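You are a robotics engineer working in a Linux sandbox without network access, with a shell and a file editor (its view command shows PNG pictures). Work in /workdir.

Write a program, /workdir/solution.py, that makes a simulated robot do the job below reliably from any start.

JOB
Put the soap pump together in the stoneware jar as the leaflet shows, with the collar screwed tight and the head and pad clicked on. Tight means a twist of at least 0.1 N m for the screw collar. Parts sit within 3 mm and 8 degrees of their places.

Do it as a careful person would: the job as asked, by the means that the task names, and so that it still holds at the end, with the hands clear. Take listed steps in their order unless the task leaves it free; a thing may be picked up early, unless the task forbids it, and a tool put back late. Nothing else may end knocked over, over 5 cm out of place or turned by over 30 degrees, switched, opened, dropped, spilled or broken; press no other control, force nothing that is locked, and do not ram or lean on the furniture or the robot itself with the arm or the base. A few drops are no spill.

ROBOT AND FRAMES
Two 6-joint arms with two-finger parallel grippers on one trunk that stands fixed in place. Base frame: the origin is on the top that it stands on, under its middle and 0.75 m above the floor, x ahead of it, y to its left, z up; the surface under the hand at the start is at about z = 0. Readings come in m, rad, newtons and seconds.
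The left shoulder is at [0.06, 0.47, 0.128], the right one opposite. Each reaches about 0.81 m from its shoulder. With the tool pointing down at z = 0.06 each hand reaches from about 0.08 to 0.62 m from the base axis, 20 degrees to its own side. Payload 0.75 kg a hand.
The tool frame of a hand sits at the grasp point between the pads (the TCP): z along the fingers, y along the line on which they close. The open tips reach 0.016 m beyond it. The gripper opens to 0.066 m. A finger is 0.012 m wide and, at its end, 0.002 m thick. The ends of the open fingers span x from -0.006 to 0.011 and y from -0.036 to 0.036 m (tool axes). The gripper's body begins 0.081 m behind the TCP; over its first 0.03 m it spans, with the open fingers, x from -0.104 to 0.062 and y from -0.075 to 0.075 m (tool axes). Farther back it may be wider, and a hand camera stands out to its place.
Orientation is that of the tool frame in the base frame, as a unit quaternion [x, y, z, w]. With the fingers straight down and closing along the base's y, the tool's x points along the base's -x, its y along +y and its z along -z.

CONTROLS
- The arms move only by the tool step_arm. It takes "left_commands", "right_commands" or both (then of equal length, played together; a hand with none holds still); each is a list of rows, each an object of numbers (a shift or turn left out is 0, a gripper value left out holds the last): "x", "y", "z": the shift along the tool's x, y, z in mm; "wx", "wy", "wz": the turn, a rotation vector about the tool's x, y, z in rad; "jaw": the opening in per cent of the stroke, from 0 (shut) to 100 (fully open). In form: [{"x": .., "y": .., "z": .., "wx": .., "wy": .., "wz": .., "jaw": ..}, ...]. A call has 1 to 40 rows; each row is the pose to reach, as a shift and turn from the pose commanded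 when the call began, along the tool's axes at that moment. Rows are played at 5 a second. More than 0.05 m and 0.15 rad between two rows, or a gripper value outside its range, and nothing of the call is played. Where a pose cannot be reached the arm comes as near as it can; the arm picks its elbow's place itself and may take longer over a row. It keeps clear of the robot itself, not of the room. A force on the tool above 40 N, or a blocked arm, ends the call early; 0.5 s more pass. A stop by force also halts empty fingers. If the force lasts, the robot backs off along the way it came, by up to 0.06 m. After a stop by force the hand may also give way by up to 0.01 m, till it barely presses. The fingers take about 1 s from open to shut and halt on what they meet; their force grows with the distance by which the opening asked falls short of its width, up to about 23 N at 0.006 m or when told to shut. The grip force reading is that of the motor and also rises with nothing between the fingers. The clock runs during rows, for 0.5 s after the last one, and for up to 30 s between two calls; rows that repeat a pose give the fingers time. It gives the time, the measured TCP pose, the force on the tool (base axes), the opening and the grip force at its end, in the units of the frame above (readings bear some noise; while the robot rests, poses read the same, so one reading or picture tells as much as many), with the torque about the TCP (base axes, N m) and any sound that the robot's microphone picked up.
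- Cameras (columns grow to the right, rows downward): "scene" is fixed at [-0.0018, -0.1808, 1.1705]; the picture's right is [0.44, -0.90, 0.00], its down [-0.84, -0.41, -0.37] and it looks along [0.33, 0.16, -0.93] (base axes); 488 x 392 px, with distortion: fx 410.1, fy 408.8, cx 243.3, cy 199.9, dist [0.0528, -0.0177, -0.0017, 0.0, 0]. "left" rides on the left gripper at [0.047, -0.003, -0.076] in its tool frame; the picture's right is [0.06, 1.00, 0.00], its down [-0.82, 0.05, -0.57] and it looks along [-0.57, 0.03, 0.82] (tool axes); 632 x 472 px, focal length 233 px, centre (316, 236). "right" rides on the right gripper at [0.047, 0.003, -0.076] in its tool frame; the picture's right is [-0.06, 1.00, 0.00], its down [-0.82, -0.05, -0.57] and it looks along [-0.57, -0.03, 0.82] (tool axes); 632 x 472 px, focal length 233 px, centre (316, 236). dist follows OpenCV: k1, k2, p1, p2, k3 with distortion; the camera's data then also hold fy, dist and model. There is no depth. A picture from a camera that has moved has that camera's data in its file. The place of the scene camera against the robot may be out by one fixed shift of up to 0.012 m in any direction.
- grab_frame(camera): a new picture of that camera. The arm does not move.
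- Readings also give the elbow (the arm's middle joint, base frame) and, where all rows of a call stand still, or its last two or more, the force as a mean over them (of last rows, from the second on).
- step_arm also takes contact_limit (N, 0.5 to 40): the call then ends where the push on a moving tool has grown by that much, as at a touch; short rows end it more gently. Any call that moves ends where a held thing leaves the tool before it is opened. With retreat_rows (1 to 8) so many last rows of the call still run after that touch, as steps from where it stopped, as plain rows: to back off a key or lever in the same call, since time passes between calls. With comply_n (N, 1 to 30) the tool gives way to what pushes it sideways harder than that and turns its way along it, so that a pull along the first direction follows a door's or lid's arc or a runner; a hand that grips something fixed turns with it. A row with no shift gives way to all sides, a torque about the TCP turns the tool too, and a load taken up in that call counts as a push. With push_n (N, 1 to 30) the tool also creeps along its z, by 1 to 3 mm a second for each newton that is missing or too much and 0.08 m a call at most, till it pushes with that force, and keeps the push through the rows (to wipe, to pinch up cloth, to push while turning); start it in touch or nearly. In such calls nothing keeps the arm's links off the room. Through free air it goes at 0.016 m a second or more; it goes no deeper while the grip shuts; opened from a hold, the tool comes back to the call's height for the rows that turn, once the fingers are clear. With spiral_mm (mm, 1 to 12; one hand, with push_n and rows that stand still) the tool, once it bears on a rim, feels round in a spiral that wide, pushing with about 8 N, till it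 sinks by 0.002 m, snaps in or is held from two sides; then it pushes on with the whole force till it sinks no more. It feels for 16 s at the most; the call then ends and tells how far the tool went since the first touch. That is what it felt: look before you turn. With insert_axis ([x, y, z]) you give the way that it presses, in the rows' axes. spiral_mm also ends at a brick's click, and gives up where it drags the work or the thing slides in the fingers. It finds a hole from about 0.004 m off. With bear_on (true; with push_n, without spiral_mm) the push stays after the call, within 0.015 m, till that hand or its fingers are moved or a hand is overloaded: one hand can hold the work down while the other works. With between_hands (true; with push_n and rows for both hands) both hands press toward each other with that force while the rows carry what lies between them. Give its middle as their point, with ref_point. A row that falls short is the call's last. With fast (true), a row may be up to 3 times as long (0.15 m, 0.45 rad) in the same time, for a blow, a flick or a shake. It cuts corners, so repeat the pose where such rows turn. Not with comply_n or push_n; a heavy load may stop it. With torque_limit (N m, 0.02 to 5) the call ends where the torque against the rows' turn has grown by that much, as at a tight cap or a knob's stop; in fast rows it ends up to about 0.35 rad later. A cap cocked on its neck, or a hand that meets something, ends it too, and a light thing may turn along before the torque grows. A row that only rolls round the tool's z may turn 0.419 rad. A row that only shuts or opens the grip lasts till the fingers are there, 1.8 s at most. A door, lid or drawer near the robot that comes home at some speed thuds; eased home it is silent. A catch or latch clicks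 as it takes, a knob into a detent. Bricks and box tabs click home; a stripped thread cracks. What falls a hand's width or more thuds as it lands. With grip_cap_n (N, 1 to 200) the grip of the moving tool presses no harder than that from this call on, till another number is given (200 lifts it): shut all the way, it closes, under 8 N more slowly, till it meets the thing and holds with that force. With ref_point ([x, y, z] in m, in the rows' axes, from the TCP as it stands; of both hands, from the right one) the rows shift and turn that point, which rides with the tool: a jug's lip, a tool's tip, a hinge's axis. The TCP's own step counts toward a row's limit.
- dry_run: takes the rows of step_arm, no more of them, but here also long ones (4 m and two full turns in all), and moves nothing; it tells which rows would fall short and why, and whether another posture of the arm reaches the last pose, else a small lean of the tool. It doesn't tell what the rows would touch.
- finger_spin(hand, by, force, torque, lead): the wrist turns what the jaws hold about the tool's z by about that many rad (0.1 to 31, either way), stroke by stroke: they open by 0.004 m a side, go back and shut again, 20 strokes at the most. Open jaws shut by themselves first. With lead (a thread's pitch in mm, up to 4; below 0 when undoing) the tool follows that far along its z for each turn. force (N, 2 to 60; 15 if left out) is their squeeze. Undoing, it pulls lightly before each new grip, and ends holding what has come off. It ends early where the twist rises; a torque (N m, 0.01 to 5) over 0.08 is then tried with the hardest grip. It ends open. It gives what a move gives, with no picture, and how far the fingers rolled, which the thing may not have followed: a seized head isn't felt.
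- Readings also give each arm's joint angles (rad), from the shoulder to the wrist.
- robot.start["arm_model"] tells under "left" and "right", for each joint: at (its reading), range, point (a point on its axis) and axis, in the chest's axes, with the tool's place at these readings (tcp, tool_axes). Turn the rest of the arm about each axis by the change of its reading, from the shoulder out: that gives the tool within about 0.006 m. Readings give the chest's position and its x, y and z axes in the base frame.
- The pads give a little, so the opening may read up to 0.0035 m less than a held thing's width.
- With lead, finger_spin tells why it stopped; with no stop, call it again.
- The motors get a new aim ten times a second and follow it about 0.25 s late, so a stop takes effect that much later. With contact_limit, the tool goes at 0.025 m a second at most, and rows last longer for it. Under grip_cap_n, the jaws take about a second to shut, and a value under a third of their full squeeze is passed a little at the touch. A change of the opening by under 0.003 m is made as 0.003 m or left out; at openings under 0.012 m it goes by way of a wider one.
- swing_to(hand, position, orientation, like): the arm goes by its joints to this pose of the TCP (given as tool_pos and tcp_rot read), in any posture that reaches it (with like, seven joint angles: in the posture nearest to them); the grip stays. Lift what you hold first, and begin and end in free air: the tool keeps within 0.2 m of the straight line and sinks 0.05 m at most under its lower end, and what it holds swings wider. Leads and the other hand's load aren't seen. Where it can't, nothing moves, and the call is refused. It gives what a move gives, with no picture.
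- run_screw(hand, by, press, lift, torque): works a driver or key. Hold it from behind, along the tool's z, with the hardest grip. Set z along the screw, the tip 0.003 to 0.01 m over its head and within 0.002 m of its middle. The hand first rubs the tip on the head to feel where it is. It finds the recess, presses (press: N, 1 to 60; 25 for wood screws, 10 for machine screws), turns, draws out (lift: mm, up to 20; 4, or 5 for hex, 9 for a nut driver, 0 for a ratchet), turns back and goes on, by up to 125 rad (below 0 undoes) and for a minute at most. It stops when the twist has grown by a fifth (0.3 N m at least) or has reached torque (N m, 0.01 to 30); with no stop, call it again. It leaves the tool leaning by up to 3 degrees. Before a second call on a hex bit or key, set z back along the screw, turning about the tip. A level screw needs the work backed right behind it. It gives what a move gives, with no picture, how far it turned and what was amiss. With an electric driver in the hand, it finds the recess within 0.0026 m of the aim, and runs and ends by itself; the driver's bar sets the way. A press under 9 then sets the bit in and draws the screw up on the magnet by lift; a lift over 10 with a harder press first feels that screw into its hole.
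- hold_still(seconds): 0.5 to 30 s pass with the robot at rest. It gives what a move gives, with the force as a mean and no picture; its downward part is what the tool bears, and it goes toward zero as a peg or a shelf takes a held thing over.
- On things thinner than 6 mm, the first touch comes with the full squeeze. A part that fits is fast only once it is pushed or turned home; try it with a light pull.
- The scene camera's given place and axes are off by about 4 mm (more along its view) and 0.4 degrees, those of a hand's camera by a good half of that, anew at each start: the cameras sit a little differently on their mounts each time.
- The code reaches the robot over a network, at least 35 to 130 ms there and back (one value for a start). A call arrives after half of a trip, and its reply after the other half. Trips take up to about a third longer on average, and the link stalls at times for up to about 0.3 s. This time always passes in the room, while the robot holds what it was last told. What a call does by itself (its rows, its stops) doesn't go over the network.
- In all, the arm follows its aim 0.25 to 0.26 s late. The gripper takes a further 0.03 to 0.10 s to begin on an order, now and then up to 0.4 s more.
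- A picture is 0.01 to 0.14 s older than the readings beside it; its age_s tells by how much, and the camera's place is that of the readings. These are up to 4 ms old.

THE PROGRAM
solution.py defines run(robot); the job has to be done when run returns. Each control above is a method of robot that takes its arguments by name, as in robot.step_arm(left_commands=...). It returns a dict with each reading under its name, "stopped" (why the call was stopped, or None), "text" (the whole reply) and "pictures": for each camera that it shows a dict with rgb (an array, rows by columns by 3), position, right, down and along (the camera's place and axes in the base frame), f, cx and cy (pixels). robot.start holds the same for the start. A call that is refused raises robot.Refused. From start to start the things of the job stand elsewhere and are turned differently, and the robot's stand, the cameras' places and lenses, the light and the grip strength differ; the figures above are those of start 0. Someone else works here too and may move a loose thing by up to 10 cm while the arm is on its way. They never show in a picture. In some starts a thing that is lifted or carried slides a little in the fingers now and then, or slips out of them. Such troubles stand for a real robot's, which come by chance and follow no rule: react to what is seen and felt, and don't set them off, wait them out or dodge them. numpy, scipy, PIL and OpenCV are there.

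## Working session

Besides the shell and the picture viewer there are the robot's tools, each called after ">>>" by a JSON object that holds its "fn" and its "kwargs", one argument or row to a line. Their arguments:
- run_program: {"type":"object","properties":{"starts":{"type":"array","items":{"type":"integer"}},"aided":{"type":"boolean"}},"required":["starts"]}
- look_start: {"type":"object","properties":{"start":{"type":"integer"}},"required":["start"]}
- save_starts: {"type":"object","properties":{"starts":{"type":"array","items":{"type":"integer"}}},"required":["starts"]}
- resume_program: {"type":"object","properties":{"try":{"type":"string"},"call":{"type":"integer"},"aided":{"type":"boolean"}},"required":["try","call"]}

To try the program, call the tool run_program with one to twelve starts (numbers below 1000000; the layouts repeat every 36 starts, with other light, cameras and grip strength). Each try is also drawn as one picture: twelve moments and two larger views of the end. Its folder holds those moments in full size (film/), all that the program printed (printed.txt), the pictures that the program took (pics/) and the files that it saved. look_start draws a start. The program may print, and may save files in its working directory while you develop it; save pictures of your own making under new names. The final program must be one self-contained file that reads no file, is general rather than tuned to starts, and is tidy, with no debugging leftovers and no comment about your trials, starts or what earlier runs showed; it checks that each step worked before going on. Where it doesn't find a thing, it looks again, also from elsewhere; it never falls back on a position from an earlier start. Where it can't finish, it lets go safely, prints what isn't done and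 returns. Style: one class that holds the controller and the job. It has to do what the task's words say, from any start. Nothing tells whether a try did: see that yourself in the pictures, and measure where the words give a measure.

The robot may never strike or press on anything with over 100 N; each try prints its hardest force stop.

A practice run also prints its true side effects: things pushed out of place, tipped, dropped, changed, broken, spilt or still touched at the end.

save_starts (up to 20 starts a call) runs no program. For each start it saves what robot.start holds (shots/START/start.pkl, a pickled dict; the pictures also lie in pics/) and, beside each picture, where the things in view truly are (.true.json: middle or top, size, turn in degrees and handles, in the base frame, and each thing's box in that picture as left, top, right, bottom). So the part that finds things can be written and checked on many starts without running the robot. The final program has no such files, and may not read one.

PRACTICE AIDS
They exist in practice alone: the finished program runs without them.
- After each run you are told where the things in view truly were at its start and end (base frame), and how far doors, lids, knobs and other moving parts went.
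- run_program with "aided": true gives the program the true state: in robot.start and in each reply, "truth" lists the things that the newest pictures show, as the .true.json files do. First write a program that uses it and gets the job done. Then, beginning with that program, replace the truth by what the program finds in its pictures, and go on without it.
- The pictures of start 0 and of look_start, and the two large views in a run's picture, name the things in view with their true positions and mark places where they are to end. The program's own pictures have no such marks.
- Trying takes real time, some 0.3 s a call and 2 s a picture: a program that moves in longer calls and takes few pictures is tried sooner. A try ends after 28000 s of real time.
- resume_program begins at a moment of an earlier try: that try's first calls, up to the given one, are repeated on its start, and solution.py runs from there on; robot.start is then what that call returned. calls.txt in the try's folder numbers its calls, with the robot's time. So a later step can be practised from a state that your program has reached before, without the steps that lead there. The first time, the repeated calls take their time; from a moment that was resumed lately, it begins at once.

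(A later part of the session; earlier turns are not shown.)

```bash
cd /workdir; cat src/find.py
```

```text
from arm import *
class Find(Arm):
#--
    # ------------------------------------------------------------ finding things

    def find_board(self, view):
        """Rough place of the board and the jar: a light rectangle of the board's size with the jar's edges on it."""
        cell = 4 * MM
        x, y = np.meshgrid(np.arange(0, .8, cell), np.arange(-.4, .7, cell), indexing='ij')
        ground = np.stack([x, y, np.zeros_like(x)], -1)
        light = sample(view.image, project(view, ground))[..., 1:].mean(-1)
        light = np.clip(light - np.percentile(light, 30), 0, 60)
        x, y = np.meshgrid(*[np.arange(-65, 66) * cell] * 2, indexing='ij')
        yaws, contrast = angles(3, -90, 90), []
        for cos, sin in zip(np.cos(yaws), np.sin(yaws)):
            out = np.maximum(np.abs(x * cos + y * sin) - BOARD_HALF[0], np.abs(y * cos - x * sin) - BOARD_HALF[1])
            inner, outer = (out < 0) & (out > -.02), (out > 0) & (out < .02)
            contrast.append(cv2.filter2D(light, -1, inner / inner.sum() - outer / outer.sum()))
        contrast, found = np.array(contrast), []
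        for index in peaks(contrast.max(0), 2, 20):
            T = pose(ground[index], UP * yaws[contrast[(..., *index)].argmax()])
            board = best_of(fit(Record(shape=BOARD[:2], T=T @ turned(flip)), [view], flat(.01, .05), reaches=(4, 2))
                            for flip in (0, np.pi))
            jar = self.find_jar(JAR, view, board.T[:3, 3], board.T, .03)
            found.append(Record(board=board, jar=jar, score=board.score + jar.score))
        return best_of(found)

    def find_jar(self, shape, view, near, board, stride):
        """The best fit of the jar, standing on the board or beside it, within a hand's width of a place."""
        places = near[:2] + np.mgrid[-.12:.121:stride, -.12:.121:stride].reshape(2, -1).T
        on_board = (np.abs((places - board[:2, 3]) @ board[:2, :2]) < BOARD_HALF).all(1)
        return best_of(fit(Record(shape=shape, T=pose((*place, height))), [view], flat(stride, 1e-5), view.load, spacing=5)
                       for place, height in zip(places, on_board * BOARD_TOP))

    def check_jar(self, view):
        """Make sure that the jar stands where it is thought to; if it has to be sought, the step is broken off."""
        shape = [variant(piece, inv(self.jar.T) @ thing.T @ piece.T) for thing in self.built() for piece in thing.shape]
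        here, found = (fit(Record(shape=shape, T=self.jar.T), [view], flat(shift, 1e-5), view.load, reaches)
                       for shift, reaches in ((.5 * MM, (3,)), (5 * MM, (16, 8, 4, 2))))
        if here.seen < 60 or here.score > max(.22, found.score - .1):
            return
        surveys = 0
        while found.score < .33 or found.seen < 60:
            if (surveys := surveys + 1) > 6:
                raise RuntimeError('the jar is not to be seen')
            found = self.find_jar(shape, self.survey(view.number, self.jar.T), self.jar.T[:3, 3], self.board.T, .012)
        self.front_seen &= np.linalg.norm(found.T - self.jar.T) < 3 * MM
        self.move_jar(found.T @ inv(self.jar.T))
        self.doubt_jar(MM)
        if surveys:
            raise RuntimeError('the jar had to be found again')

    def read_label(self, view):
        """Bearing of the middle of the label on the jar's wall, and how well the view shows it there."""
        pattern, bearings = label_pattern(), angles(1, -39, 399)
        out = np.c_[np.cos(bearings), np.sin(bearings), 0 * bearings]
        wall = self.jar.T[:3, 3] + out * JAR_RADIUS + UP * np.arange(60, 30, -1)[:, None, None] * MM
        pixels = project(view, wall)
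        facing = ((unit(view.T[:3, 3] - wall) * out).sum(-1) > .15) & in_frame(view, pixels)
        pale = np.log(sample(view.image, pixels)[..., 0])
        pale = (pale - pale[[0, 1, 2, -3, -2, -1]].mean(0)) * facing
        match = cv2.matchTemplate(pale + self.random.normal(0, .005, pale.shape).astype(np.float32), pattern, cv2.TM_CCOEFF_NORMED)[0]
        match *= np.convolve(facing.all(0), np.ones(pattern.shape[1]), 'valid') > pattern.shape[1] - 8
        return Record(bearing=np.radians(match.argmax()), score=match.max())

    def find_front(self):
        """Find the side of the jar that bears the label, looking first from the robot's side."""
        for side in np.radians([180, 140, 220, 100, 260, 60, 300, 0]):
            out = np.array([np.cos(side), np.sin(side), 0])
            label = self.read_label(self.look_at(self.jar.T[:3, 3] + out * JAR_RADIUS + UP * .045, .1, (.8, .95), out[:2]))
            if label.score > .55:
                for part in self.built()[1:]:
                    part.T = self.jar.T @ turned(label.bearing - self.front) @ inv(self.jar.T) @ part.T
                self.front, self.front_seen = label.bearing, True
                return
        raise RuntimeError('the label of the jar was not found')

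    def bore_profile(self, view):
        """Lightness of rings down in the barrel's bore, against that of its flange."""
        around = np.c_[np.cos(angles(10)), np.sin(angles(10)), 0 * angles(10)]
        barrel = self.parts['barrel']
        rings = [around * radius * MM + UP * (barrel.height - depth * MM) for radius, depth in [*((r, 25) for r in range(2, 10)), (14.5, 0)]]
        light = np.log(sample(view.image, project(view, apply(barrel.T, np.array(rings))))).mean((1, 2))
        return light[:-1] - light[-1]

    def height_over_floor(self, points):
        """Signed distance of points from the table or the board's plate."""
        return np.minimum(points[..., 2], np.maximum(self.beside_board(points), points[..., 2] - BOARD_TOP))

    def board_colour(self, view):
        points = apply(self.board.T, np.array([(x, y, BOARD_TOP) for x in np.linspace(-.9, .9, 12) * BOARD_HALF[0]
                                               for y in np.linspace(-.9, .9, 16) * BOARD_HALF[1]]))
        pixels = project(view, points)
        return np.median(sample(view.image, pixels[None])[0, self.in_sight(view, pixels[None])[0]], 0)

    def in_sight(self, view, pixels):
        """Which of a grid of pixels lie in the picture and show neither the hand nor the jar."""
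        if view.covered is None:
            grid = np.stack(np.meshgrid(*(np.arange(0, size, 4.) for size in view.rgb.shape[1::-1])), -1)
            depth = hits([*view.hand, self.jar], view.T[:3, 3], rays_through(view, grid.reshape(-1, 2)))
            view.covered = cv2.dilate(np.isfinite(depth).reshape(grid.shape[:2]).astype(np.float32), np.ones((3, 3)))
        return in_frame(view, pixels) & (sample(view.covered, pixels / 4) < .5)

    def likeness(self, view, pixels, colour):
        """How well a grid of pixels matches a colour, from 0 to 1; steel also has to glitter."""
        red, blue, spread, darkest, lightest = COLOURS[colour]
        tone = np.log(sample(view.image, pixels) / self.white)
        match = np.exp(-.5 * (((tone[..., ::2] - tone[..., 1:2] - (red, blue)) / spread) ** 2).sum(-1))
        if colour == 'steel':
            glitter = sample(view.glitter, pixels) / self.white.mean()
            return match * glitter ** 2 / (glitter ** 2 + .04 ** 2)
        return match * np.interp(tone.mean(-1), (darkest - .08, darkest, lightest, lightest + .08), (0, 1, 1, 0))

    def colour_contrast(self, part, views, others):
        """How much more of the part's colour the views show within its outline than around it."""
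        inner, outer = [[0]], [[0]]
        for view in views:
            corners, eye = project(view, apply(part.T, part.outline)), view.T[:3, 3]
            low, high = corners.min(0), corners.max(0)
            pixels = np.stack(np.meshgrid(*np.linspace(1.2 * low - .2 * high, 1.2 * high - .2 * low, 20).T), -1).reshape(-1, 2)
            rays, match = rays_through(view, pixels), self.likeness(view, pixels[None], part.colour)[0]
            own, other = hits([part], eye, rays), hits([*others, *view.hand], eye, rays)
            clear = in_frame(view, pixels) & np.isinf(own) & np.isinf(hits(view.hand, eye, rays))
            inner.append(match[in_frame(view, pixels) & (own < other)])
            outer.append(match[clear])
        return np.concatenate(inner).mean() - np.concatenate(outer).mean()

    @staticmethod
    def spread(part, T, shift, turn):
        """Spread of a part at pose T that may shift and may turn about its middle, in the ways that show."""
        turns = np.array([1, 1, part.keyed]) * turn * (part.name != 'ball')
        return spread_about(T @ pose(part.middle), np.r_[np.ones(3) * shift, turns] + 1e-6, T)

    def match(self, part, T, views, shift, turn, reaches=(8, 4, 2), resting=True):
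        """A copy of the part fitted from pose T on, scored by its edges and its colour."""
        others, floor = self.neighbours(part, T), self.height_over_floor if resting else None
        guess = best_of(fit(Record(shape=shape, outline=part.outline, T=T), views, self.spread(part, T, shift, turn), others, reaches, floor=floor)
                        for shape in [part.shape, *LOOKS.get(part.name, [])])
        guess.shape, guess.colour = part.shape, part.colour
        guess.edges, guess.contrast = guess.score, self.colour_contrast(guess, views, others)
        guess.score += guess.contrast / 2 - .015 * tilt(guess.T)
        return guess

    def neighbours(self, part, T):
        """The things that may hide a part at pose T."""
        return [thing for thing in self.known(part) if thing is self.board or thing is self.jar
                or np.linalg.norm((thing.T - T)[:2, 3]) < .05 + thing.height * 1.2]

    def refine(self, part, T, views, tries, resting=True):
        """The best of several fits from around pose T."""
        steps = self.random.multivariate_normal(np.zeros(6), self.spread(part, T, 2.4 * MM, .16), tries - 1)
        return best_of(self.match(part, start, views, 3 * MM, .2, resting=resting) for start in [T, *(nudged(T, step) for step in steps)])

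    def spots(self, part, views):
        """Places on the table where the views agree on the part's colour, the likeliest first."""
        cell = 3 * MM
        x, y = np.meshgrid(*(np.arange(-half, half, cell) + middle for half, middle in zip(BOARD_HALF + .25, self.board.T[:2, 3])))
        ground = np.stack([x, y, np.zeros_like(x)], -1)
        size, maps = part.outline[:, :2].std() / cell, []
        for height in np.arange(.01, part.height + .008, .01):
            total, count = 0 * x, 0
            for view in views:
                pixels = project(view, ground + UP * height)
                seen = self.in_sight(view, pixels) * np.exp(-np.linalg.norm(ground - view.T[:3, 3], axis=-1) / .25)
                blurred = cv2.GaussianBlur(self.likeness(view, pixels, part.colour), (0, 0), 1)
                total, count = total + seen * np.sqrt(blurred), count + seen
            level = (total / (count + .15)) ** 2
            maps.append(cv2.GaussianBlur(level, (0, 0), size * .7) - cv2.GaussianBlur(level, (0, 0), size * 2.5))
        score = np.max(maps, 0)
        taken = gap_to([thing for thing in self.known(part) if thing is not self.board], ground + UP * .012) < 2 * MM
        score = np.where(taken, 0, score) * np.interp(self.beside_board(ground), (.07, .2), (1, .5))
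        return [ground[index] for index in peaks(score, 7, 4) if score[index] > max(.2 * score.max(), .01)]

    def ways_to_lie(self, part, spot):
        """Turns in which the part can rest: upright or on its head, also tipped over the board's edge, or on its side."""
        if part.name == 'ball':
            return [np.eye(4)]
        standing = [turned(spin) @ turned(flip, 0) for spin in angles(45 if part.keyed else 360) for flip in (0, np.pi)]
        if abs(self.beside_board(spot)) < .025:
            outward = unit(self.beside_board(spot + np.eye(3) * MM) - self.beside_board(spot))
            standing += [pose(turn=np.cross(UP, outward) * .45) @ turn for turn in standing]
        return standing + [turned(spin) @ turned(side, 0) for spin in angles(30) for side in (np.pi / 2, -np.pi / 2)[:1 + part.keyed]]

    def laid(self, part, turn, spot):
        """Pose of the part, turned so, with its middle over a spot and resting on what is there."""
        T = pose((*spot[:2], .1)) @ turn @ pose(-part.middle)
        points = apply(T, part.outline)
        return raised(T, -(points[:, 2] - BOARD_TOP * (self.beside_board(points) < 0)).min())

    def centred(self, part, T, views):
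        """The part near pose T, shifted over the table to where its colour and its edges show best."""
        shifts = np.mgrid[-24:25:3, -24:25:3, :1].reshape(3, -1).T * MM
        total, count = np.zeros((2, 2, len(shifts)))
        for view in views:
            edges = visible_edges(view, variant(part, T), spacing=4)
            body, rims = (project(view, points + shifts[:, None]) for points in (apply(T, part.body), np.vstack([edges.points, T[:3, 3]])))
            across = np.vstack([edges.normals, (0, 0)]) * max(1.5 * MM * view.f / np.linalg.norm((view.T - T)[:3, 3]), 1)
            steps = ((sample(view.image, rims + across) - sample(view.image, rims - across)) ** 2).sum(-1)
            for row, (pixels, match) in enumerate([(body, self.likeness(view, body, part.colour)), (rims, steps / (steps + 20 ** 2))]):
                seen = self.in_sight(view, pixels)
                total[row] += (seen * match).sum(1)
                count[row] += seen.sum(1)
        scores = (1, 2) @ (total / (count + 10))
        return Record(T=self.laid(part, pose(-T[:3, 3]) @ T, apply(T, part.middle) + shifts[scores.argmax()]), score=scores.max())

    def seek_at(self, part, spot, views):
        """The likeliest pose of the part near a spot."""
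        guesses = [self.centred(part, self.laid(part, turn, spot), views) for turn in self.ways_to_lie(part, spot)]
        guesses = guesses[:1] + sorted(guesses[1:], key=lambda guess: -guess.score)[:14 if part.keyed else 5]
        guesses = sorted((self.match(part, guess.T, views, 4 * MM, .2) for guess in guesses), key=lambda guess: -guess.score)
        return best_of(self.refine(part, guess.T, views, 6) for guess in guesses[:3])

    def nearest_views(self, part, point, count):
        """The views since the part last moved that show a point, the nearest first."""
        views = [view for view in self.views if view.number > part.since and self.in_sight(view, project(view, point)[None, None]).all()]
        return sorted(views, key=lambda view: np.linalg.norm(view.T[:3, 3] - point))[:count]

    def search(self, part):
        """Poses at which the views may show the part, the likeliest first."""
        found = []
        for spot in self.spots(part, [view for view in self.views if view.number > part.since][-10:]):
            if views := self.nearest_views(part, spot + UP * (BOARD_TOP + part.height / 2), 4):
                guess = self.seek_at(part, spot, views)
                guess.score -= .1 / len(views) ** 2 + max(self.beside_board(spot) - .07, 0)
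                found.append(guess)
                if guess.edges > .65 and guess.contrast > .4 and guess.score > .85:
                    break
        return sorted(found, key=lambda guess: -guess.score)

    def locate(self, part, tries=12):
        """Find the part; while no view shows it clearly, look again from nearer and from elsewhere."""
        last, part.T, checked = part.T, None, []
        for attempt in range(tries):
            guesses = self.search(part)
            enough = (.58 if part.name == 'ball' else .68) - .015 * attempt
            for guess in guesses:
                if guess.edges > enough - .23 and guess.contrast > .28 and guess.score > enough:
                    part.T = guess.T
                    return
            spots = [apply(guess.T, part.middle) for guess in guesses if guess.score > .5]
            spots = [spot for spot in spots if sum(np.linalg.norm(spot - other) < .02 for other in checked) < 1 + attempt // 4]
            if spots and attempt % 3 < 2:
                checked.append(spots[0])
                self.look_at(spots[0], .07, (.3, .55))
            else:
                self.survey(part.since, last)
        raise RuntimeError('the %s was not found' % part.name)

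    @staticmethod
    def like_poses(part, T):
        """The poses that are the same as T for the part: the spring and the sleeve have no top."""
        flip = pose(UP * part.height) @ turned(np.pi, 0)
        return [T, T @ flip] if part.name in ('spring', 'sleeve') else [T]

    def confirm(self, part, view):
        """Fix the part's pose by a close view; tells whether it is still there."""
        resting = part.T[2, 3] < .09
        views = [view] + [other for other in self.nearest_views(part, apply(part.T, part.middle), 3) if other is not view]
        others = [self.seek_at(part, apply(part.T, part.middle), views)] if resting and part.keyed else []
        guess = preferred(self.refine(part, part.T, views, 4, resting), others, .03)
        guess = self.match(part, guess.T, [view], MM, .03, (4, 2), resting)
        if resting and tilt(guess.T) < .1:
            upright = self.laid(part, turned(heading(guess.T)), apply(guess.T, part.middle))
            upright = self.match(part, upright, [view], (MM, MM, 0), (0, 0, .03), (4, 2), False)
            guess = upright if upright.edges > guess.edges - .04 else guess
        part.T = min(self.like_poses(part, guess.T), key=lambda T: np.abs(T - part.T).sum())
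        return guess.edges > .3 and guess.contrast > .18 and guess.edges + guess.contrast > .62

    # ------------------------------------------------------------ choosing where to look from

    def viewpoints(self, targets, distance, leans):
        """Tool poses, with their joint angles, that point at the targets and are within reach and clear."""
        turns = np.array([turned(yaw) @ TOOL_DOWN @ turned(lean, 1) @ pose(-UP * distance) for yaw in angles(15) for lean in leans])
        tools = np.concatenate([pose(target) @ turns for target in targets])
        q = self.joints_for(tools)
        keep = self.comfort(q) > 0
        keep[keep] = (self.clearance(tools[keep], FULL_OPENING) > .01) & (self.overhang(tools[keep]) < .02)
        return tools[keep], q[keep]

    def shows(self, tools, points):
        """How well the camera sees each point from each tool pose: near, above the fingers and not behind the jar."""
        cameras = tools @ self.mount
        rays = points - cameras[:, None, :3, 3]
        across, down, ahead = np.moveaxis(rays @ cameras[:, :3, :3], -1, 0)
        free = (np.abs(across) < 1.2 * ahead) & (down > -.9 * ahead) & (down < -.2 * ahead)
        for share in (.12, .25, .4):
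            free &= gap_to([self.jar], points - rays * share) > 2 * MM
        return free * np.minimum(.27 / np.linalg.norm(rays, axis=-1), 1) ** 2

    def blocked(self, tools, point):
        """At which tool poses other things stand in the camera's line of sight to a point."""
        things = [Record(shape=BOARD[1:2], T=self.board.T)] + [thing for thing in self.known()[1:] if gap_to([thing], point) > 5 * MM]
        line = point + (apply(tools, MOUNT[:3, 3]) - point)[..., None, :] * np.linspace(.15, 1, 18)[:, None]
        return gap_to(things, line).min(-1) < 5 * MM

    def best_overview(self, since, near=None):
        """The viewpoint that adds the most to what the views since a given one show of the table, or of a place on it."""
        ground = apply(self.board.T, np.mgrid[-.35:.36:.025, -.4:.41:.025, .015:.016].reshape(3, -1).T)
        need = np.interp(self.beside_board(ground), (.07, .1, .2), (1, .1, .03))
        if near is not None:
            need = need * .2 + np.exp(-.5 * np.linalg.norm((ground - near[:3, 3])[:, :2], axis=1) ** 2 / .08 ** 2)
        for view in self.views:
            need = need * (1 - .7 * (view.number > since) * self.shows(view.tool[None], ground)[0])
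        targets = apply(self.board.T, np.mgrid[-.12:.13:.12, -.18:.19:.12, :1].reshape(3, -1).T)
        tools, q = self.viewpoints(targets, .21, (0, .4))
        best = (self.shows(tools, ground) @ need * (1 - .02 * np.abs(q - self.q).sum(1))).argmax()
        return tools[best], q[best]

    def survey(self, since=0, near=None):
        self.jaw = 0. if self.held else 100.
        self.travel(*self.best_overview(since, near))
        return self.look()

    def look_at(self, target, distance, slants, side=None):
        """Look at a point along a line that is so far off the vertical, from a given side or else from a new one."""
        self.jaw = 0. if self.held else 100.
        for distance in distance + np.array([0, .03, .07, .12]):
            tools, q = self.viewpoints([target], distance, np.arctan2(MOUNT[0, 3], distance - MOUNT[2, 3]) - np.array(slants))
            if len(tools):
                eyes = apply(tools, MOUNT[:3, 3])
                cost = .1 * np.abs(q - self.q).sum(1) + 3 * (self.shows(tools, target[None])[:, 0] == 0) * (target[2] < .1)
                cost += 2 * self.blocked(tools, target)
                if side is not None:
                    cost -= 5 * unit((eyes - target)[:, :2]) @ side
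                for view in self.views[-6:]:
                    cost += np.exp(-np.linalg.norm(eyes - view.T[:3, 3], axis=1) / .04)
                self.travel(tools[cost.argmin()], q[cost.argmin()])
                return self.look()
        return self.survey(self.looks, pose(target))
```

```bash
cd /workdir; cat src/arm.py
```

```text
from parts import *
class Arm:
#--
    def __init__(self, robot):
        self.robot = robot
        model, chest = robot.start['arm_model']['left'], np.array(robot.start['chest position'])
        self.zero, self.limits = np.array(model['at'])[JOINTS], np.array(model['range'])[JOINTS]
        self.pivots, self.axes = np.array(model['point'])[JOINTS] + chest, unit(np.array(model['axis'])[JOINTS])
        self.twists = np.zeros((6, 4, 4))
        for twist, pivot, axis in zip(self.twists, self.pivots, self.axes):
            twist[:3, :3], twist[:3, 3] = np.cross(np.eye(3), axis), np.cross(pivot, axis)
        self.home = pose(model['tcp'] + chest, Rotation.from_matrix(np.transpose(model['tool_axes'])).as_rotvec())

        # Friction: how far each joint ends from its aim after moving backward (row 0) or forward (row 1).
        self.lag = np.array([[5.5, 27, 15, 2.5, 4, 5], [-5.5, 6, 4, -2.5, -3, -5]]) * 1e-3
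        self.clicks = 0
        self.begin_calibration()
        self.note(robot.start)
        self.aim, self.jaw, self.mount = self.q.copy(), 100., MOUNT
        self.parts = {row[0]: make_part(*row) for row in STEPS}
        self.board = self.jar = self.held = self.bore = self.white = self.given_mount = None
        self.front, self.front_seen = np.pi, False
        self.views, self.looks, self.random = [], 0, np.random.default_rng(0)

    # ------------------------------------------------------------ kinematics

    def chain(self, q, true=True):
        """Tool pose, link frames, joint pivots and joint axes; true adds the calibration."""
        angle = (q - self.zero)[..., None, None]
        joints = np.eye(4) + np.sin(angle) * self.twists + (1 - np.cos(angle)) * (self.twists @ self.twists)
        frames = [np.eye(4)]
        if true:
            frames, joints = [self.link_errors[0]], joints @ self.link_errors[1:]
        for i in range(6):
            frames.append(frames[-1] @ joints[..., i, :, :])
        links = np.stack(frames[1:], -3)
        axes = (links[..., :3, :3] @ self.axes[:, :, None])[..., 0]
        pivots = (links[..., :3, :3] @ self.pivots[:, :, None])[..., 0] + links[..., :3, 3]
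        jacobian = np.concatenate([np.cross(axes, (frames[-1] @ self.home)[..., None, :3, 3] - pivots), axes], -1)
        return Record(tool=frames[-1] @ self.home, frames=frames, pivots=pivots, jacobian=np.swapaxes(jacobian, -1, -2))

    def joints_for(self, T, q=None, true=True):
        """Joint angles for tool poses T, sought from q; NaN where there are none."""
        if q is None:
            away = T[..., :3, 3] - self.pivots[1]
            q = np.zeros(T.shape[:-2] + (6,)) + (0, .3, 1.4, 0, 1.4, 0)
            q[..., 0] = -np.arctan2(away[..., 1], away[..., 0])
            q[..., 5] = np.arctan2(-T[..., 0, 1] - T[..., 1, 0], T[..., 1, 1] - T[..., 0, 0]) + q[..., 0]
        for _ in range(25):
            arm = self.chain(q, true)
            miss = offset(T, arm.tool)
            if np.abs(miss).max(initial=0) < 1e-7:
                break
            across = np.swapaxes(arm.jacobian, -1, -2)
            step = np.linalg.solve(across @ arm.jacobian + 1e-6 * np.eye(6), across @ miss[..., None])[..., 0]
            q = q + step * .4 / np.maximum(np.abs(step).max(-1, keepdims=True), .4)
        return np.where(np.abs(miss).max(-1, keepdims=True) < 1e-4, wrapped(q), np.nan)

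    def comfort(self, q):
        """Margin in rad to the joint limits, to a stretched arm or wrist, and of the elbow to the side."""
        elbow_room = (self.pivots[1, 1] + .035 - self.chain(np.nan_to_num(q)).pivots[..., 2, 1]) * 5
        margins = [(q - self.limits[:, 0]).min(-1) - .08, (self.limits[:, 1] - q).min(-1) - .08,
                   q[..., 2] - .42, q[..., 4] - .3, 1.7 - np.abs(q[..., 3]), elbow_room]
        return np.nan_to_num(np.min(margins, 0), nan=-1)

    @property
    def tool(self):
        return self.chain(self.q).tool

    # ------------------------------------------------------------ moving

    def note(self, reading):
        """Take in a reading; the tool's position is read more finely than the joints are."""
        self.reading, self.opening, self.push = reading, reading['left_finger_gap'], reading['left_contact_force'][2]
        self.clicks += bool(re.search('heard:.*(snap|click)', reading['text']))
        q = np.array(reading['left_joint angles'])[JOINTS]
        arm = self.chain(q, true=False)
        read = pose(reading['left_tool_pos'], Rotation.from_quat(reading['left_tcp_rot']).as_rotvec())
        weight = np.repeat([15., 1.], 3)
        self.q = q + np.linalg.lstsq(np.vstack([arm.jacobian * weight[:, None], np.eye(6)]),
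                                     np.r_[offset(read, arm.tool) * weight, np.zeros(6)], rcond=None)[0]

    def send(self, aims):
        """Play joint aims as rows; tells whether all of them were played."""
        for first in range(0, len(aims), 40):
            batch = np.array(aims[first:first + 40])
            steps = offset(inv(self.chain(self.aim, False).tool) @ self.chain(batch, False).tool, np.eye(4))
            rows = [dict(zip(('x', 'y', 'z', 'wx', 'wy', 'wz', 'jaw'), map(float, [*step[:3] / MM, *step[3:], self.jaw])))
                    for step in steps]
            self.note(self.robot.step_arm(left_commands=rows))
            if self.reading['stopped'] or 'out of reach' in self.reading['text']:
                self.aim = self.q.copy()
                return False
            self.aim = batch[-1]
        return True

    def lead(self, path):
        """Aims that drive the joints along a path, each led by its friction lag; also the way each joint goes last."""
        aims, aim, q, way = [], self.aim, self.q, np.full(6, -1)
        for goal in [self.q + np.clip(path[0] - self.q, -1e-3, 1e-3), *path]:
            moves = np.abs(goal - q) > 7e-4
            way = np.where(moves, goal > q, way)
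            aim, q = np.where(moves, goal - self.lag[way, range(6)], aim), np.where(moves, goal, q)
            aims.append(aim)
        return self.spaced(aims) + aims[-1:], way

    def follow(self, path, free=True):
        """Drive the joints along a path; in free air their lag is relearnt on arrival."""
        aims, way = self.lead(path)
        if not self.send(aims):
            raise RuntimeError('the arm was stopped: %s' % self.reading['stopped'])
        if self.held and not self.holds(self.held):
            raise RuntimeError('the %s slipped out' % self.held.name)
        for joint in np.flatnonzero((way >= 0) & free):
            self.lag[way[joint], joint] += .4 * np.clip(self.q[joint] - path[-1][joint], -.01, .01)

    def spaced(self, aims):
        """The aims with as many in between as the size of a row calls for."""
        out = [self.aim]
        for aim in aims:
            last = out[-1]
            count = int(max(np.abs(aim - last)[:3].sum() * .7 / .048, np.abs(aim - last).sum() / .145)) + 1
            out += [last + (aim - last) * (i + 1) / count for i in range(count)]
        return out[1:]

    def line_to(self, T, stride=.01):
        """Joint path that takes the tool straight to T."""
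        start = self.tool
        step = offset(T, start)
        count = int(max(np.linalg.norm(step[:3]) / stride, np.linalg.norm(step[3:]) / .06)) + 1
        path = self.joints_for(np.array([nudged(start, step * (i + 1) / count) for i in range(count)]), np.tile(self.q, (count, 1)))
        if self.comfort(path).min() < -.07:
            raise RuntimeError('a pose is out of reach')
        return path

    def move(self, T, within=None, height_weight=.25, tries=5):
        """Go straight to T and, if asked, correct until the finger tips are that near to it; height counts for less."""
        for _ in range(tries if within else 1):
            self.follow(self.line_to(T))
            if within and np.linalg.norm((apply(self.tool, TIP) - apply(T, TIP)) * (1, 1, height_weight)) < within:
                break

    def set_jaw(self, opening):
        self.jaw = float(np.clip(opening / FULL_OPENING * 100, 0, 100))
        self.send([self.aim] * 7)

    def holds(self, part):
        return -4 * MM < self.opening - part.width < 3 * MM

    def swing(self, q):
        """Go to joint angles by an absolute command, after which the commanded pose is known exactly."""
        T = self.chain(q, False).tool
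        self.note(self.robot.swing_to(hand='left', position=T[:3, 3].tolist(), like=np.insert(q, 2, 0).tolist(),
                                      orientation=Rotation.from_matrix(T[:3, :3]).as_quat().tolist()))
        self.aim = self.q.copy() if self.reading['stopped'] else q

    # ------------------------------------------------------------ keeping clear

    def known(self, without=None):
        """The board, the jar and the parts whose places are known and that are not in the hand."""
        left_out = [thing.name for thing in (without, self.held) if thing]
        return [thing for thing in (self.board, self.jar, *self.parts.values()) if thing.T is not None and thing.name not in left_out]

    def clearance(self, tools, opening, things=None, loaded=False):
        """Room between the hand and the things at each tool pose; the parts behind the finger tips count as thicker."""
        points = hand_points(opening)
        margins = np.minimum(.07 * (TIP[2] - points[:, 2]), 8 * MM)
        if loaded and self.held:
            load = apply(self.held.grip, self.held.outline[::3])
            points, margins = np.vstack([points, load]), np.r_[margins, np.zeros(len(load))]
        points = apply(tools, points)
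        return (np.minimum(gap_to(self.known() if things is None else things, points), points[..., 2]) - margins).min(-1)

    def beside_board(self, points):
        return (np.abs((points - self.board.T[:3, 3]) @ self.board.T[:3, :2]) - BOARD_HALF).max(-1)

    def overhang(self, tools):
        """How far the hand reaches, at the height of bottles, into the room around the board where others' things stand."""
        points = apply(tools, hand_points(.04))
        return np.maximum(np.minimum(self.beside_board(points) - .045, (.19 - points[..., 2]) * 2), 0).max(-1)

    def way_up(self, q, height):
        """Joint path from q up to a height: straight while that is in reach, then by the shoulder."""
        start = self.chain(q).tool
        rises = np.arange(.02, height - start[2, 3] + .019, .02)
        path = self.joints_for(np.array([start] + [raised(start, rise) for rise in rises]), q)[1:]
        path = [q, *path[np.cumprod(self.comfort(path) > -.03) > 0]]
        while self.chain(path[-1]).tool[2, 3] < height - .01 and self.comfort(step := path[-1] - (0, .04, 0, 0, 0, 0)) > -.06:
            path.append(step)
        return path

    def travel(self, T, q=None):
        """Bring the tool to T by the lowest way that keeps clear."""
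        q = self.joints_for(T) if q is None else q
        if self.comfort(q) < -.06:
            raise RuntimeError('a pose is out of reach')
        ways = []
        for height in np.r_[0, .11:.32:.04][int(np.abs(q - self.q).sum() > .5):]:
            up, down = self.way_up(self.q, height), self.way_up(q, height)[::-1]
            across = np.linspace(up[-1], down[0], int(np.abs(down[0] - up[-1]).sum() / .07) + 2)
            room = self.clearance(self.chain(np.array([*up, *across, *down])).tool, max(self.opening, self.jaw / 100 * FULL_OPENING), loaded=True)
            wanted = np.full(len(room), min(.02, .7 * room[0], .7 * room[-1]))
            wanted[len(up):-len(down)] = .02 if height else wanted[0]
            ways.append(Record(path=[*up[1:], *across[:-1:2], across[-1], *down], score=(room - wanted).min(), room=room.min()))
            if ways[-1].score >= 0:
                break
        if best_of(ways).room < min(0, room[0]) - 4 * MM:
            raise RuntimeError('there is no clear way')
        self.follow(best_of(ways).path)

    # ------------------------------------------------------------ looking

    def snap(self):
        """A view from the hand camera, with the joint angles that go with its given pose."""
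        view = make_view(self.robot.grab_frame(camera='left')['pictures']['left'])
        self.q = view.q = self.joints_for(view.T @ inv(self.given_mount), self.q, true=False)
        view.opening = self.opening
        return view

    def set_camera(self, view, T):
        view.T, view.tool = T, T @ inv(self.mount)
        view.hand = [Record(shape=finger_shape(view.opening, 1), T=view.tool)]
        view.load = [Record(shape=self.held.shape, T=view.tool @ self.held.grip)] if self.held else []

    def look(self):
        """Take a picture and improve the calibration and the jar's place with it."""
        view = self.snap()
        self.calibrate(view)
        self.looks += 1
        self.views, view.number = self.views[-15:] + [view], self.looks
        return view

    def find_mount(self, views):
        """The camera's true pose on the gripper, from the edges of the open fingers in its pictures."""
        views = [Record(**{**vars(view), 'T': MOUNT, 'hand': []}) for view in views]
        shape = finger_shape(np.mean([view.opening for view in views]))
        tries = [fit(Record(shape=shape, T=pose(shift * MM)), views, [.005] * 3 + [.002] * 3, reaches=(12, 6, 3))
                 for shift in np.mgrid[-3:4:3, -2:3:2, -8:9:4].reshape(3, -1).T]
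        return inv(best_of(tries).T) @ MOUNT

    def begin_calibration(self):
        """The unknowns: a small pose error for the stand and behind each joint, and the place of the jar."""
        self.errors, self.link_errors = np.zeros((7, 6)), np.tile(np.eye(4), (7, 1, 1))
        self.doubt = np.diag(np.r_[[.015, .015, .008, .01, .01, .03], ([.0005] * 3 + [.0015] * 3) * 6, .01, .01] ** 2)
        for i, (axis, sigma) in enumerate(zip(self.axes, (.02, .01, .01, .04, .04, .04))):
            self.doubt[6 * i + 9:6 * i + 12, 6 * i + 9:6 * i + 12] += np.outer(axis, axis) * sigma ** 2

    def doubt_jar(self, shift):
        self.doubt[42:, 42:] += np.eye(2) * shift ** 2

    def calibrate(self, view):
        """Kalman update from the edges of the board and the jar; leaves the best camera pose in the view."""
        self.doubt += np.diag(np.r_[[.0002] * 3, [0] * 39, [.0003] * 2] ** 2)
        arm = self.chain(view.q)
        camera, jar = arm.tool @ self.mount, self.jar.T
        effect = np.zeros((8, 44))
        effect[6:, 42:] = np.eye(2)
        for i, (frame, pivot) in enumerate(zip(arm.frames, [self.pivots[0], *arm.pivots])):
            effect[:3, 6 * i:6 * i + 3] = effect[3:6, 6 * i + 3:6 * i + 6] = frame[:3, :3]
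            effect[:3, 6 * i + 3:6 * i + 6] = np.cross(frame[:3, :3].T, camera[:3, 3] - pivot).T
        doubt = effect @ self.doubt @ effect.T + np.diag(np.r_[[.0002] * 3, [.001] * 3, 0, 0] ** 2)
        prior, wobble = inv(doubt), np.sqrt(np.diag(doubt)[3:5].max())
        turns = np.arange(-.12, .121, .03) if wobble > .02 else [0]
        reaches = (10, 5, 3) if wobble > .003 or doubt[6, 6] > MM ** 2 else (5, 3)
        tries = [self.match_landmarks(view, camera, jar, prior, (a, b), reaches) for a in turns for b in turns]
        score, shift, information = max(tries, key=lambda result: result[0])
        self.jar.T = jar
        view.support, view.surprise = score, shift @ prior @ shift
        if score < .25 or view.surprise > 60:
            return self.set_camera(view, camera)
        gain = self.doubt @ effect.T @ prior
        self.doubt = self.doubt - gain @ (doubt - inv(prior + information / 4)) @ gain.T
        self.doubt = (self.doubt + self.doubt.T) / 2
        self.errors += (gain @ shift)[:42].reshape(7, 6)
        self.link_errors = np.array([pose(pivot + error[:3], error[3:]) @ pose(-pivot)
                                     for error, pivot in zip(self.errors, [self.pivots[0], *self.pivots])])
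        self.move_jar(pose((*shift[6:], 0)))
        self.set_camera(view, nudged(camera, shift[:6]))

    def match_landmarks(self, view, camera, jar, prior, first_turn, reaches):
        """Shift of the camera and the jar that best explains the view; also its score and information."""
        self.set_camera(view, nudged(camera, np.r_[0, 0, 0, first_turn, 0]))
        self.jar.T = jar
        for reach in reaches:
            blockers, rows = self.known() + view.hand + view.load, []
            for mark in (self.board, self.jar):
                edges = visible_edges(view, mark, [thing for thing in blockers if thing is not mark])
                slopes = np.c_[-edges.pull, np.cross(view.T[:3, 3] - edges.points, edges.pull), edges.pull[:, :2] * (mark is self.jar)]
                rows.append((slopes, *edge_peaks(view, edges, reach)))
            back = np.r_[offset(camera, view.T), (jar - self.jar.T)[:2, 3]]
            step, information, support = solve_edges(*map(np.concatenate, zip(*rows)), prior * 4, back, reach / 2)
            self.set_camera(view, nudged(view.T, step[:6]))
            self.jar.T = pose((*step[6:], 0)) @ self.jar.T
        return support.sum() / (len(support) + 30), np.r_[offset(view.T, camera), (self.jar.T - jar)[:2, 3]], information

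    def built(self, without=None):
        return [self.jar] + [part for part in self.parts.values() if part.on_jar and part is not without]

    def move_jar(self, change):
        """Move the jar and all that is built on it."""
        for thing in self.built():
            thing.T = change @ thing.T
```

```bash
cd /workdir; cat src/geom.py; cat src/devlib.py tools/lg.sh tools/stub.py
```

```text
"""Put the soap pump together in the stoneware jar, using the left arm and its hand camera."""
import re
from contextlib import suppress
from types import SimpleNamespace as Record

import cv2
import numpy as np
from scipy.spatial import ConvexHull
from scipy.spatial.transform import Rotation

MM = 1e-3
UP = np.array([0., 0., 1.])


# ---------------------------------------------------------------- poses (4 x 4 matrices)

def pose(shift=(0, 0, 0), turn=(0, 0, 0)):
    """Pose from a shift and a rotation vector."""
    T = np.eye(4)
    T[:3, :3] = cv2.Rodrigues(np.array(turn, float))[0]
    T[:3, 3] = shift
    return T


def apply(T, points):
    moved = np.atleast_2d(points) @ np.swapaxes(T[..., :3, :3], -1, -2) + T[..., None, :3, 3]
    return moved[..., 0, :] if np.ndim(points) == 1 else moved


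def offset(A, B):
    """Shift and rotation vector that lead from pose B to pose A."""
    turn = A[..., :3, :3] @ np.swapaxes(B[..., :3, :3], -1, -2)
    sine = (turn - np.swapaxes(turn, -1, -2))[..., (2, 0, 1), (1, 2, 0)]
    angle = np.arctan2(np.linalg.norm(sine, axis=-1), np.trace(turn, axis1=-2, axis2=-1) - 1)
    return np.concatenate([A[..., :3, 3] - B[..., :3, 3], unit(sine) * angle[..., None]], -1)


def nudged(T, step):
    """The pose shifted by step[:3] and turned about its own origin by step[3:]."""
    out = pose(T[:3, 3] + step[:3], step[3:])
    out[:3, :3] = out[:3, :3] @ T[:3, :3]
    return out


def raised(T, height):
    return pose(UP * height) @ T


def turned(angle, about=2):
    return pose(turn=np.eye(3)[about] * angle)


def unit(v):
    return v / np.maximum(np.linalg.norm(v, axis=-1, keepdims=True), 1e-12)


inv = np.linalg.inv


# ---------------------------------------------------------------- shapes (given in mm)

def lathe(profile, shift=(0, 0, 0), turn=(0, 0, 0)):
    """Solid of revolution; the (radius, height) profile goes up the outer wall first."""
    return Record(kind='lathe', profile=np.array(profile, float) * MM, T=pose(np.array(shift) * MM, turn))


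def sphere(radius, shift):
    return Record(kind='sphere', radius=radius * MM, T=pose(np.array(shift) * MM))


def hull(corners, lines=()):
    corners = np.array(corners, float) * MM
    planes = np.unique(ConvexHull(corners).equations.round(9), axis=0)
    return Record(kind='hull', corners=corners, planes=planes, lines=np.array(lines, float) * MM, T=np.eye(4))


def block(x, y, z):
    corners = [(a, b, c) for a in x for b in y for c in z]
    lines = [(corners[i], corners[i | bit]) for i in range(8) for bit in (1, 2, 4) if not i & bit]
    return hull(corners, lines)


def piece_edges(piece, eye, step):
    """Points and tangents on the creases and on the outline of a piece seen from the eye."""
    found = []

    def line(a, b):
        count = int(np.clip(np.linalg.norm(b - a) / step, 1, 80))
        found.append((a + (b - a) * (np.arange(count)[:, None] + .5) / count, np.tile(unit(b - a), (count, 1))))

    def circle(centre, radius, u, v):
        count = int(np.clip(2 * np.pi * radius / step, 12, 120))
        angle = np.arange(count)[:, None] * 2 * np.pi / count
        cos, sin = np.cos(angle), np.sin(angle)
        found.append((centre + radius * (u * cos + v * sin), v * cos - u * sin))

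    if piece.kind == 'hull':
        for a, b in piece.lines:
            line(a, b)
    elif piece.kind == 'sphere':
        share = min(piece.radius ** 2 / (eye @ eye), 1)
        u = unit(np.cross(eye, (.3, .5, .8)))
        circle(eye * share, piece.radius * np.sqrt(1 - share), u, np.cross(unit(eye), u))
    else:
        for radius, height in np.unique(piece.profile, axis=0):
            if radius:
                circle(UP * height, radius, *np.eye(3)[:2])
        bearing, distance = np.arctan2(eye[1], eye[0]), np.hypot(eye[0], eye[1])
        for (r1, z1), (r2, z2) in zip(piece.profile[:-1], piece.profile[1:]):
            if z2 > z1 and abs(reach := r1 + (r2 - r1) / (z2 - z1) * (eye[2] - z1)) < distance:
                for angle in bearing + np.arccos(reach / distance) * np.array([1, -1]):
                    out = np.array([np.cos(angle), np.sin(angle), 0])
                    line(r1 * out + z1 * UP, r2 * out + z2 * UP)
    if not found:
        return np.zeros((0, 3)), np.zeros((0, 3))
    return tuple(np.concatenate(column) for column in zip(*found))


def piece_hits(piece, eye, rays):
    """Distance along each unit ray from the eye to the piece, infinite where it misses."""
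    with np.errstate(all='ignore'):
        if piece.kind == 'hull':
            slope = rays @ piece.planes[:, :3].T
            cut = -(piece.planes[:, :3] @ eye + piece.planes[:, 3]) / slope
            enter, leave = np.where(slope < 0, cut, -np.inf).max(1), np.where(slope > 0, cut, np.inf).min(1)
            return np.where((enter < leave) & (enter > 0), enter, np.inf)
        along = rays @ eye
        if piece.kind == 'sphere':
            return np.nan_to_num(-along - np.sqrt(along ** 2 - eye @ eye + piece.radius ** 2), nan=np.inf)
        out = np.full(len(rays), np.inf)
        near = eye @ eye - along ** 2 < (piece.profile ** 2).sum(1).max()
        if near.any():
            (r1, z1), (dr, dz) = piece.profile[:-1].T, np.diff(piece.profile, axis=0).T
            dx, dy, up = rays[near].T[:, :, None]
            a, b = r1 * dz + (eye[2] - z1) * dr, up * dr
            root = dz * np.sqrt((a * dx - b * eye[0]) ** 2 + (a * dy - b * eye[1]) ** 2
                                - (dz * (eye[0] * dy - eye[1] * dx)) ** 2)
            half = dz ** 2 * (eye[0] * dx + eye[1] * dy) - a * b
            cut = (np.array([root, -root]) - half) / (dz ** 2 * (dx * dx + dy * dy) - b * b)
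            r, z = np.hypot(eye[0] + cut * dx, eye[1] + cut * dy) - r1, eye[2] + cut * up - z1
            share = (r * dr + z * dz) / (dr * dr + dz * dz)
            on_wall = (cut > 0) & (share >= 0) & (share <= 1) & (np.abs(r * dz - z * dr) < 1e-9)
            out[near] = np.where(on_wall, cut, np.inf).min((0, 2))
        return out


def hits(things, eye, rays):
    """Distance along each ray to the nearest of the things."""
    out = np.full(len(rays), np.inf)
    for thing in things:
        for piece in thing.shape:
            T = thing.T @ piece.T
            out = np.minimum(out, piece_hits(piece, (eye - T[:3, 3]) @ T[:3, :3], rays @ T[:3, :3]))
    return out


def gap_to(things, points):
    """Rough signed distance from each point to the things, with their hollows filled."""
    out = np.full(points.shape[:-1], np.inf)
    for thing in things:
        for piece in thing.shape:
            T = thing.T @ piece.T
            local = (points - T[:3, 3]) @ T[:3, :3]
            if piece.kind == 'hull':
                out = np.minimum(out, (local @ piece.planes[:, :3].T + piece.planes[:, 3]).max(-1))
            elif piece.kind == 'sphere':
                out = np.minimum(out, np.linalg.norm(local, axis=-1) - piece.radius)
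            else:
                radius, height = np.hypot(local[..., 0], local[..., 1]), local[..., 2]
                for (r1, z1), (r2, z2) in zip(piece.profile[:-1], piece.profile[1:]):
                    if z2 > z1:
                        side = (radius - np.interp(height, (z1, z2), (r1, r2))) * (z2 - z1) / np.hypot(r2 - r1, z2 - z1)
                        out = np.minimum(out, np.maximum(side, np.maximum(z1 - height, height - z2)))
    return out


def finger_shape(opening, margin=0.):
    """The two wedge fingers in the tool frame, for an opening in metres."""
    front, back, front_root, back_root = np.array([[9, 0, 15.5], [-1.3, -.1, 15.4], [18, 19.06, -28.5], [-17.8, 4.54, -28.5]])
    wedge = [(x, y, 15.5 + margin) for x in (-1.3 - margin, 9 + margin) for y in (-margin, .3 + margin)]
    wedge += [(x, y, -74.5) for x in (-35 - margin, 27.4 + margin) for y in (9.2 - margin, 39 + margin)]
    slide = [(x, y, z) for x in (-31, 32) for y in (9, 70) for z in (-74.5, -49.5)]
    lines = np.array([(front, back), (front, front_root), (back, back_root)])
    half, pieces = np.array([0, opening / 2 / MM, 0]), []
    for side in ((1, 1, 1), (1, -1, 1)):
        pieces += [hull((wedge + half) * side, (lines + half) * side), hull((slide + half) * side)]
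    return pieces


# ---------------------------------------------------------------- pictures and edge fitting

def make_view(picture):
    """A picture with its camera pose; the square root evens out the noise of dark and bright."""
    rgb, f, cx, cy = (picture[key] for key in ('rgb', 'f', 'cx', 'cy'))
    if 'dist' in picture:
        given, square = (np.array([[f, 0, cx], [0, fy, cy], [0, 0, 1]]) for fy in (picture['fy'], f))
        rgb = cv2.undistort(rgb, given, np.array(picture['dist'], float), None, square)
    T = pose(picture['position'])
    u, _, v = np.linalg.svd(np.c_[picture['right'], picture['down'], picture['along']])
    T[:3, :3] = u @ v
    image = cv2.GaussianBlur(np.sqrt(rgb.astype(np.float32) + 4) * 16, (0, 0), .7)
    return Record(rgb=rgb, image=image, glitter=glitter_of(image), T=T, f=f, centre=np.array([cx, cy]) - .5, hand=[], load=[], covered=None)


def glitter_of(image):
    """Strength of small spots and corners, which straight edges lack."""
    return np.sqrt(np.maximum(cv2.cornerMinEigenVal(image.mean(-1), 5), 0))


def project(view, points):
    local = (points - view.T[:3, 3]) @ view.T[:3, :3]
    return local[..., :2] / np.maximum(local[..., 2:], 1e-3) * view.f + view.centre


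def rays_through(view, pixels):
    flat = (pixels - view.centre) / view.f
    return unit(np.concatenate([flat, np.ones_like(flat[..., :1])], -1) @ view.T[:3, :3].T)


def in_frame(view, pixels, border=3):
    return (pixels > border).all(-1) & (pixels < np.array(view.rgb.shape[1::-1]) - border - 1).all(-1)


def sample(image, pixels):
    pixels = pixels.astype(np.float32)
    return cv2.remap(image, pixels[..., 0], pixels[..., 1], cv2.INTER_LINEAR, borderMode=cv2.BORDER_REPLICATE)


def visible_edges(view, thing, others=(), spacing=3):
    """The thing's edge points that the view shows, with pixel normals and their pull in space."""
    eye, found = view.T[:3, 3], []
    for piece in thing.shape:
        T = thing.T @ piece.T
        local = (eye - T[:3, 3]) @ T[:3, :3]
        points, tangents = piece_edges(piece, local, spacing * max(np.linalg.norm(local), .05) / view.f)
        found.append((apply(T, points), tangents @ T[:3, :3].T))
    points, tangents = (np.concatenate(column) for column in zip(*found))
    total = len(points)
    keep = in_frame(view, project(view, points))
    points, tangents = points[keep], tangents[keep]
    distance = np.linalg.norm(points - eye, axis=1)
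    keep = hits([thing, *others], eye, (points - eye) / distance[:, None]) > distance - .6 * MM
    points, tangents = points[keep], tangents[keep]
    pixels = project(view, points)
    along = unit(project(view, points + tangents * 1e-5) - pixels)
    normals = np.c_[-along[:, 1], along[:, 0]]
    local = (points - eye) @ view.T[:3, :3]
    pull = np.c_[normals, -(normals * local[:, :2]).sum(1) / local[:, 2]] * (view.f / local[:, 2:])
    return Record(points=points, pixels=pixels, normals=normals, pull=pull @ view.T[:3, :3].T, total=total)


def edge_peaks(view, edges, reach):
    """Offsets and weights of the picture's edges that cross each edge normal within reach pixels."""
    steps = np.arange(-reach - .5, reach + .51, .5)
    if not len(edges.pixels):
        return np.zeros((0, len(steps) - 4)), np.zeros((0, len(steps) - 4))
    across = edges.pixels[:, None] + steps[:, None] * edges.normals[:, None]
    along = (edges.normals[:, ::-1] * (1, -1))[:, None]
    profile = sum(sample(view.image, across + side * along) for side in (-1, 0, 1)) / 3
    slope = np.linalg.norm(profile[:, 2:] - profile[:, :-2], axis=2)
    before, here, after = slope[:, :-2], slope[:, 1:-1], slope[:, 2:]
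    peak = (here > before) & (here >= after) & (here > 1.5)
    shift = .25 * (before - after) / np.minimum(before - 2 * here + after, -1e-6)
    return steps[2:-2] + np.where(peak, shift, 0), np.where(peak, here ** 2 / (here ** 2 + 36), 0)


def solve_edges(slopes, offsets, weights, prior, expected, blur):
    """Robust step that lays edge points on picture edges; also its information and each point's support."""
    step = np.zeros(slopes.shape[1])
    for _ in range(40):
        near = weights * np.exp(-.5 * ((offsets - (slopes @ step)[:, None]) / blur) ** 2)
        support = near.sum(1)
        trust = support / (support + .08) / max(blur, 1) ** 2
        target = (near * offsets).sum(1) / np.maximum(support, 1e-12)
        information = (slopes.T * trust) @ slopes
        before, step = step, np.linalg.solve(information + prior, slopes.T @ (trust * target) + prior @ expected)
        if blur <= .7 and np.abs(slopes @ (step - before)).max(initial=0) < .01:
            break
        blur = max(.7, blur * .8)
    return step, information, np.minimum(support, 1)


def fit(thing, views, spread, others=(), reaches=(8, 4, 2), spacing=3, floor=None):
    """Move the thing onto its edges in the views, held to where it is by the spread (6 x 6 or 6 sigmas).

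    With floor, which gives the height of points over their support, the thing is also made to rest on that.
    Sets its score, the mean support of its edge points, and how many of them were in sight."""
    held, start = inv(spread if np.ndim(spread) == 2 else np.diag(np.square(spread))), thing.T
    for reach in reaches:
        rows, prior, expected = [], held, offset(start, thing.T)
        for view in views:
            edges = visible_edges(view, thing, [*others, *view.hand], spacing)
            slopes = np.c_[edges.pull, np.cross(edges.points - thing.T[:3, 3], edges.pull)]
            rows.append((slopes, *edge_peaks(view, edges, reach)))
        if floor:
            points = apply(thing.T, thing.outline)
            heights = floor(points) / (.15 * MM)
            slope = np.r_[UP, np.cross(points[heights.argmin()] - thing.T[:3, 3], UP)] / (.15 * MM)
            prior = held + np.outer(slope, slope)
            expected = np.linalg.solve(prior, held @ expected - slope * heights.min())
        step, information, support = solve_edges(*map(np.concatenate, zip(*rows)), prior, expected, reach / 2)
        thing.T = nudged(thing.T, step)
    thing.score, thing.seen = support.sum() / (len(support) + 5), len(support)
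    return thing


def outline(shape):
    """Points spread over the creases and walls of a shape."""
    eyes = np.array([(1, 0, 0), (0, 1, 0), (.7, .7, 0), (.7, -.7, 0), (0, 0, 1)])
    points = np.vstack([apply(piece.T, piece_edges(piece, eye, 6 * MM)[0]) for piece in shape for eye in eyes])
    return np.unique(points.round(4), axis=0)


def best_of(things):
    return max(things, key=lambda thing: thing.score)


def preferred(first, others, margin):
    """The first thing, unless one of the others scores better by a margin."""
    return best_of([first, *(other for other in others if other.score > first.score + margin)])


def peaks(values, count, apart):
    """Indices of the highest local maxima of a map that lie some cells apart."""
    values = values.astype(np.float32)
    top = np.argwhere(values >= cv2.dilate(values, np.ones((2 * apart + 1,) * 2, np.uint8)))
    return [tuple(index) for index in top[np.argsort(-values[tuple(top.T)])[:count]]]


def flat(shift, turn):
    """Spread of a thing that stands flat on its support."""
    return [shift, shift, 1e-5, 1e-5, 1e-5, turn]


def spread_about(frame, sigmas, T):
    """Spread of the pose T of a thing that may shift along, and turn about, the axes of a frame."""
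    effect = np.kron(np.eye(2), frame[:3, :3])
    effect[:3, 3:] = np.cross(frame[:3, :3].T, (T - frame)[:3, 3]).T
    return effect * np.square(sigmas) @ effect.T


def variant(thing, T):
    """A copy of the thing at another pose."""
    return Record(**{**vars(thing), 'T': T})


def tilt(T):
    return np.arccos(np.clip(T[..., 2, 2], -1, 1))


def heading(T):
    return np.arctan2(T[..., 1, 0], T[..., 0, 0])


def wrapped(angle):
    return (angle + np.pi) % (2 * np.pi) - np.pi


def angles(step, start=0, stop=360):
    return np.radians(np.arange(start, stop, step))
import pickle,time,os,sys
from geom import *
np.set_printoptions(precision=1,suppress=True,linewidth=200)
NAMES=dict(seal='neck seal',barrel='pump barrel',tube='dip tube',ball='valve ball',spring='pump spring',piston='piston',guide='guide ring',collar='screw collar',sleeve='lock sleeve',head='spout head',pad='thumb pad')
class Rec:
    """robot wrapper which counts and logs calls"""
    def __init__(s,robot,n=0): s.r=robot; s.start=robot.start; s.Refused=robot.Refused; s.n=n; s.log=[]; s.truth={}; s.tt(robot.start)
    def tt(s,r):
        for t in r.get('truth') or []: s.truth[t['name']]=t
    def __getattr__(s,k):
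        def f(**a):
            s.n+=1; r=getattr(s.r,k)(**a); s.tt(r); s.log.append((s.n,k,a,{x:y for x,y in r.items() if x not in('pictures','truth')}))
            L=[l for l in r['text'].split('\n') if not l.startswith(('time','left_','right_','chest','left joints','right joints','stops so far'))]
            if k!='grab_frame' and (L or r.get('stopped')): print('   [%d %s]'%(s.n,k),r.get('stopped'),L)
            return r
        return f
def checkpoint(job,name):
    d={k:v for k,v in job.__dict__.items() if k not in('robot','views')}; d['views']=job.views[-3:]
    pickle.dump((job.robot.n,d,job.robot.truth),open(f'ck_{name}.pkl','wb')); print('== checkpoint',name,'call',job.robot.n)
def restore(cls,robot,path):
    n,d,t=pickle.load(open(path,'rb')); j=object.__new__(cls); j.__dict__.update(d); j.robot=Rec(robot,n); j.robot.truth.update(t); j.ims=[]
    import parts
    for k,p in j.parts.items(): p.shape=parts.SHAPES[k]
    return j
def crop(v,things,c,half,size=450,text='',more=()):
    u=project(v,np.array(c)); h=half/np.linalg.norm(c-v.T[:3,3])*v.f; s=size/(2*h)
    M=np.array([[s,0,size/2-s*u[0]],[0,s,size/2-s*u[1]]]); im=cv2.warpAffine(v.rgb,M,(size,size),flags=cv2.INTER_CUBIC)
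    im=np.clip((im/255.)**.65*255*1.1,0,255).astype(np.uint8)
    for t in things:
        for p in visible_edges(v,t,[o for o in [*things,*more] if o is not t]+v.hand).pixels: cv2.circle(im,tuple(np.round(M@[*p,1]).astype(int)),1,(255,0,255),-1)
    cv2.putText(im,text,(4,16),0,.55,(255,255,0),1); return im
def sheet(ims,path,cols=4):
    ims=list(ims)
    if not ims: return
    while len(ims)%cols: ims.append(ims[0]*0)
    cv2.imwrite(path,np.vstack([np.hstack(ims[i:i+cols]) for i in range(0,len(ims),cols)])[...,::-1])
#!/bin/bash
# condensed log: only what is unusual, plus head/pad/collar
grep -v "^== \|^  located.*looks +0\|^  mouth\|^  in hand\|^     bore\|^  grasp gap\|^     search" $1/log.txt | sed 's/stopped in row.*at \(4.\) N.*/STOP \1/; s/ TRUE / T /; s/  */ /g' | cut -c1-${2:-170}
import sys; sys.path.insert(0,'/workdir/src')
from dev import go
def run(robot): go(robot)
```

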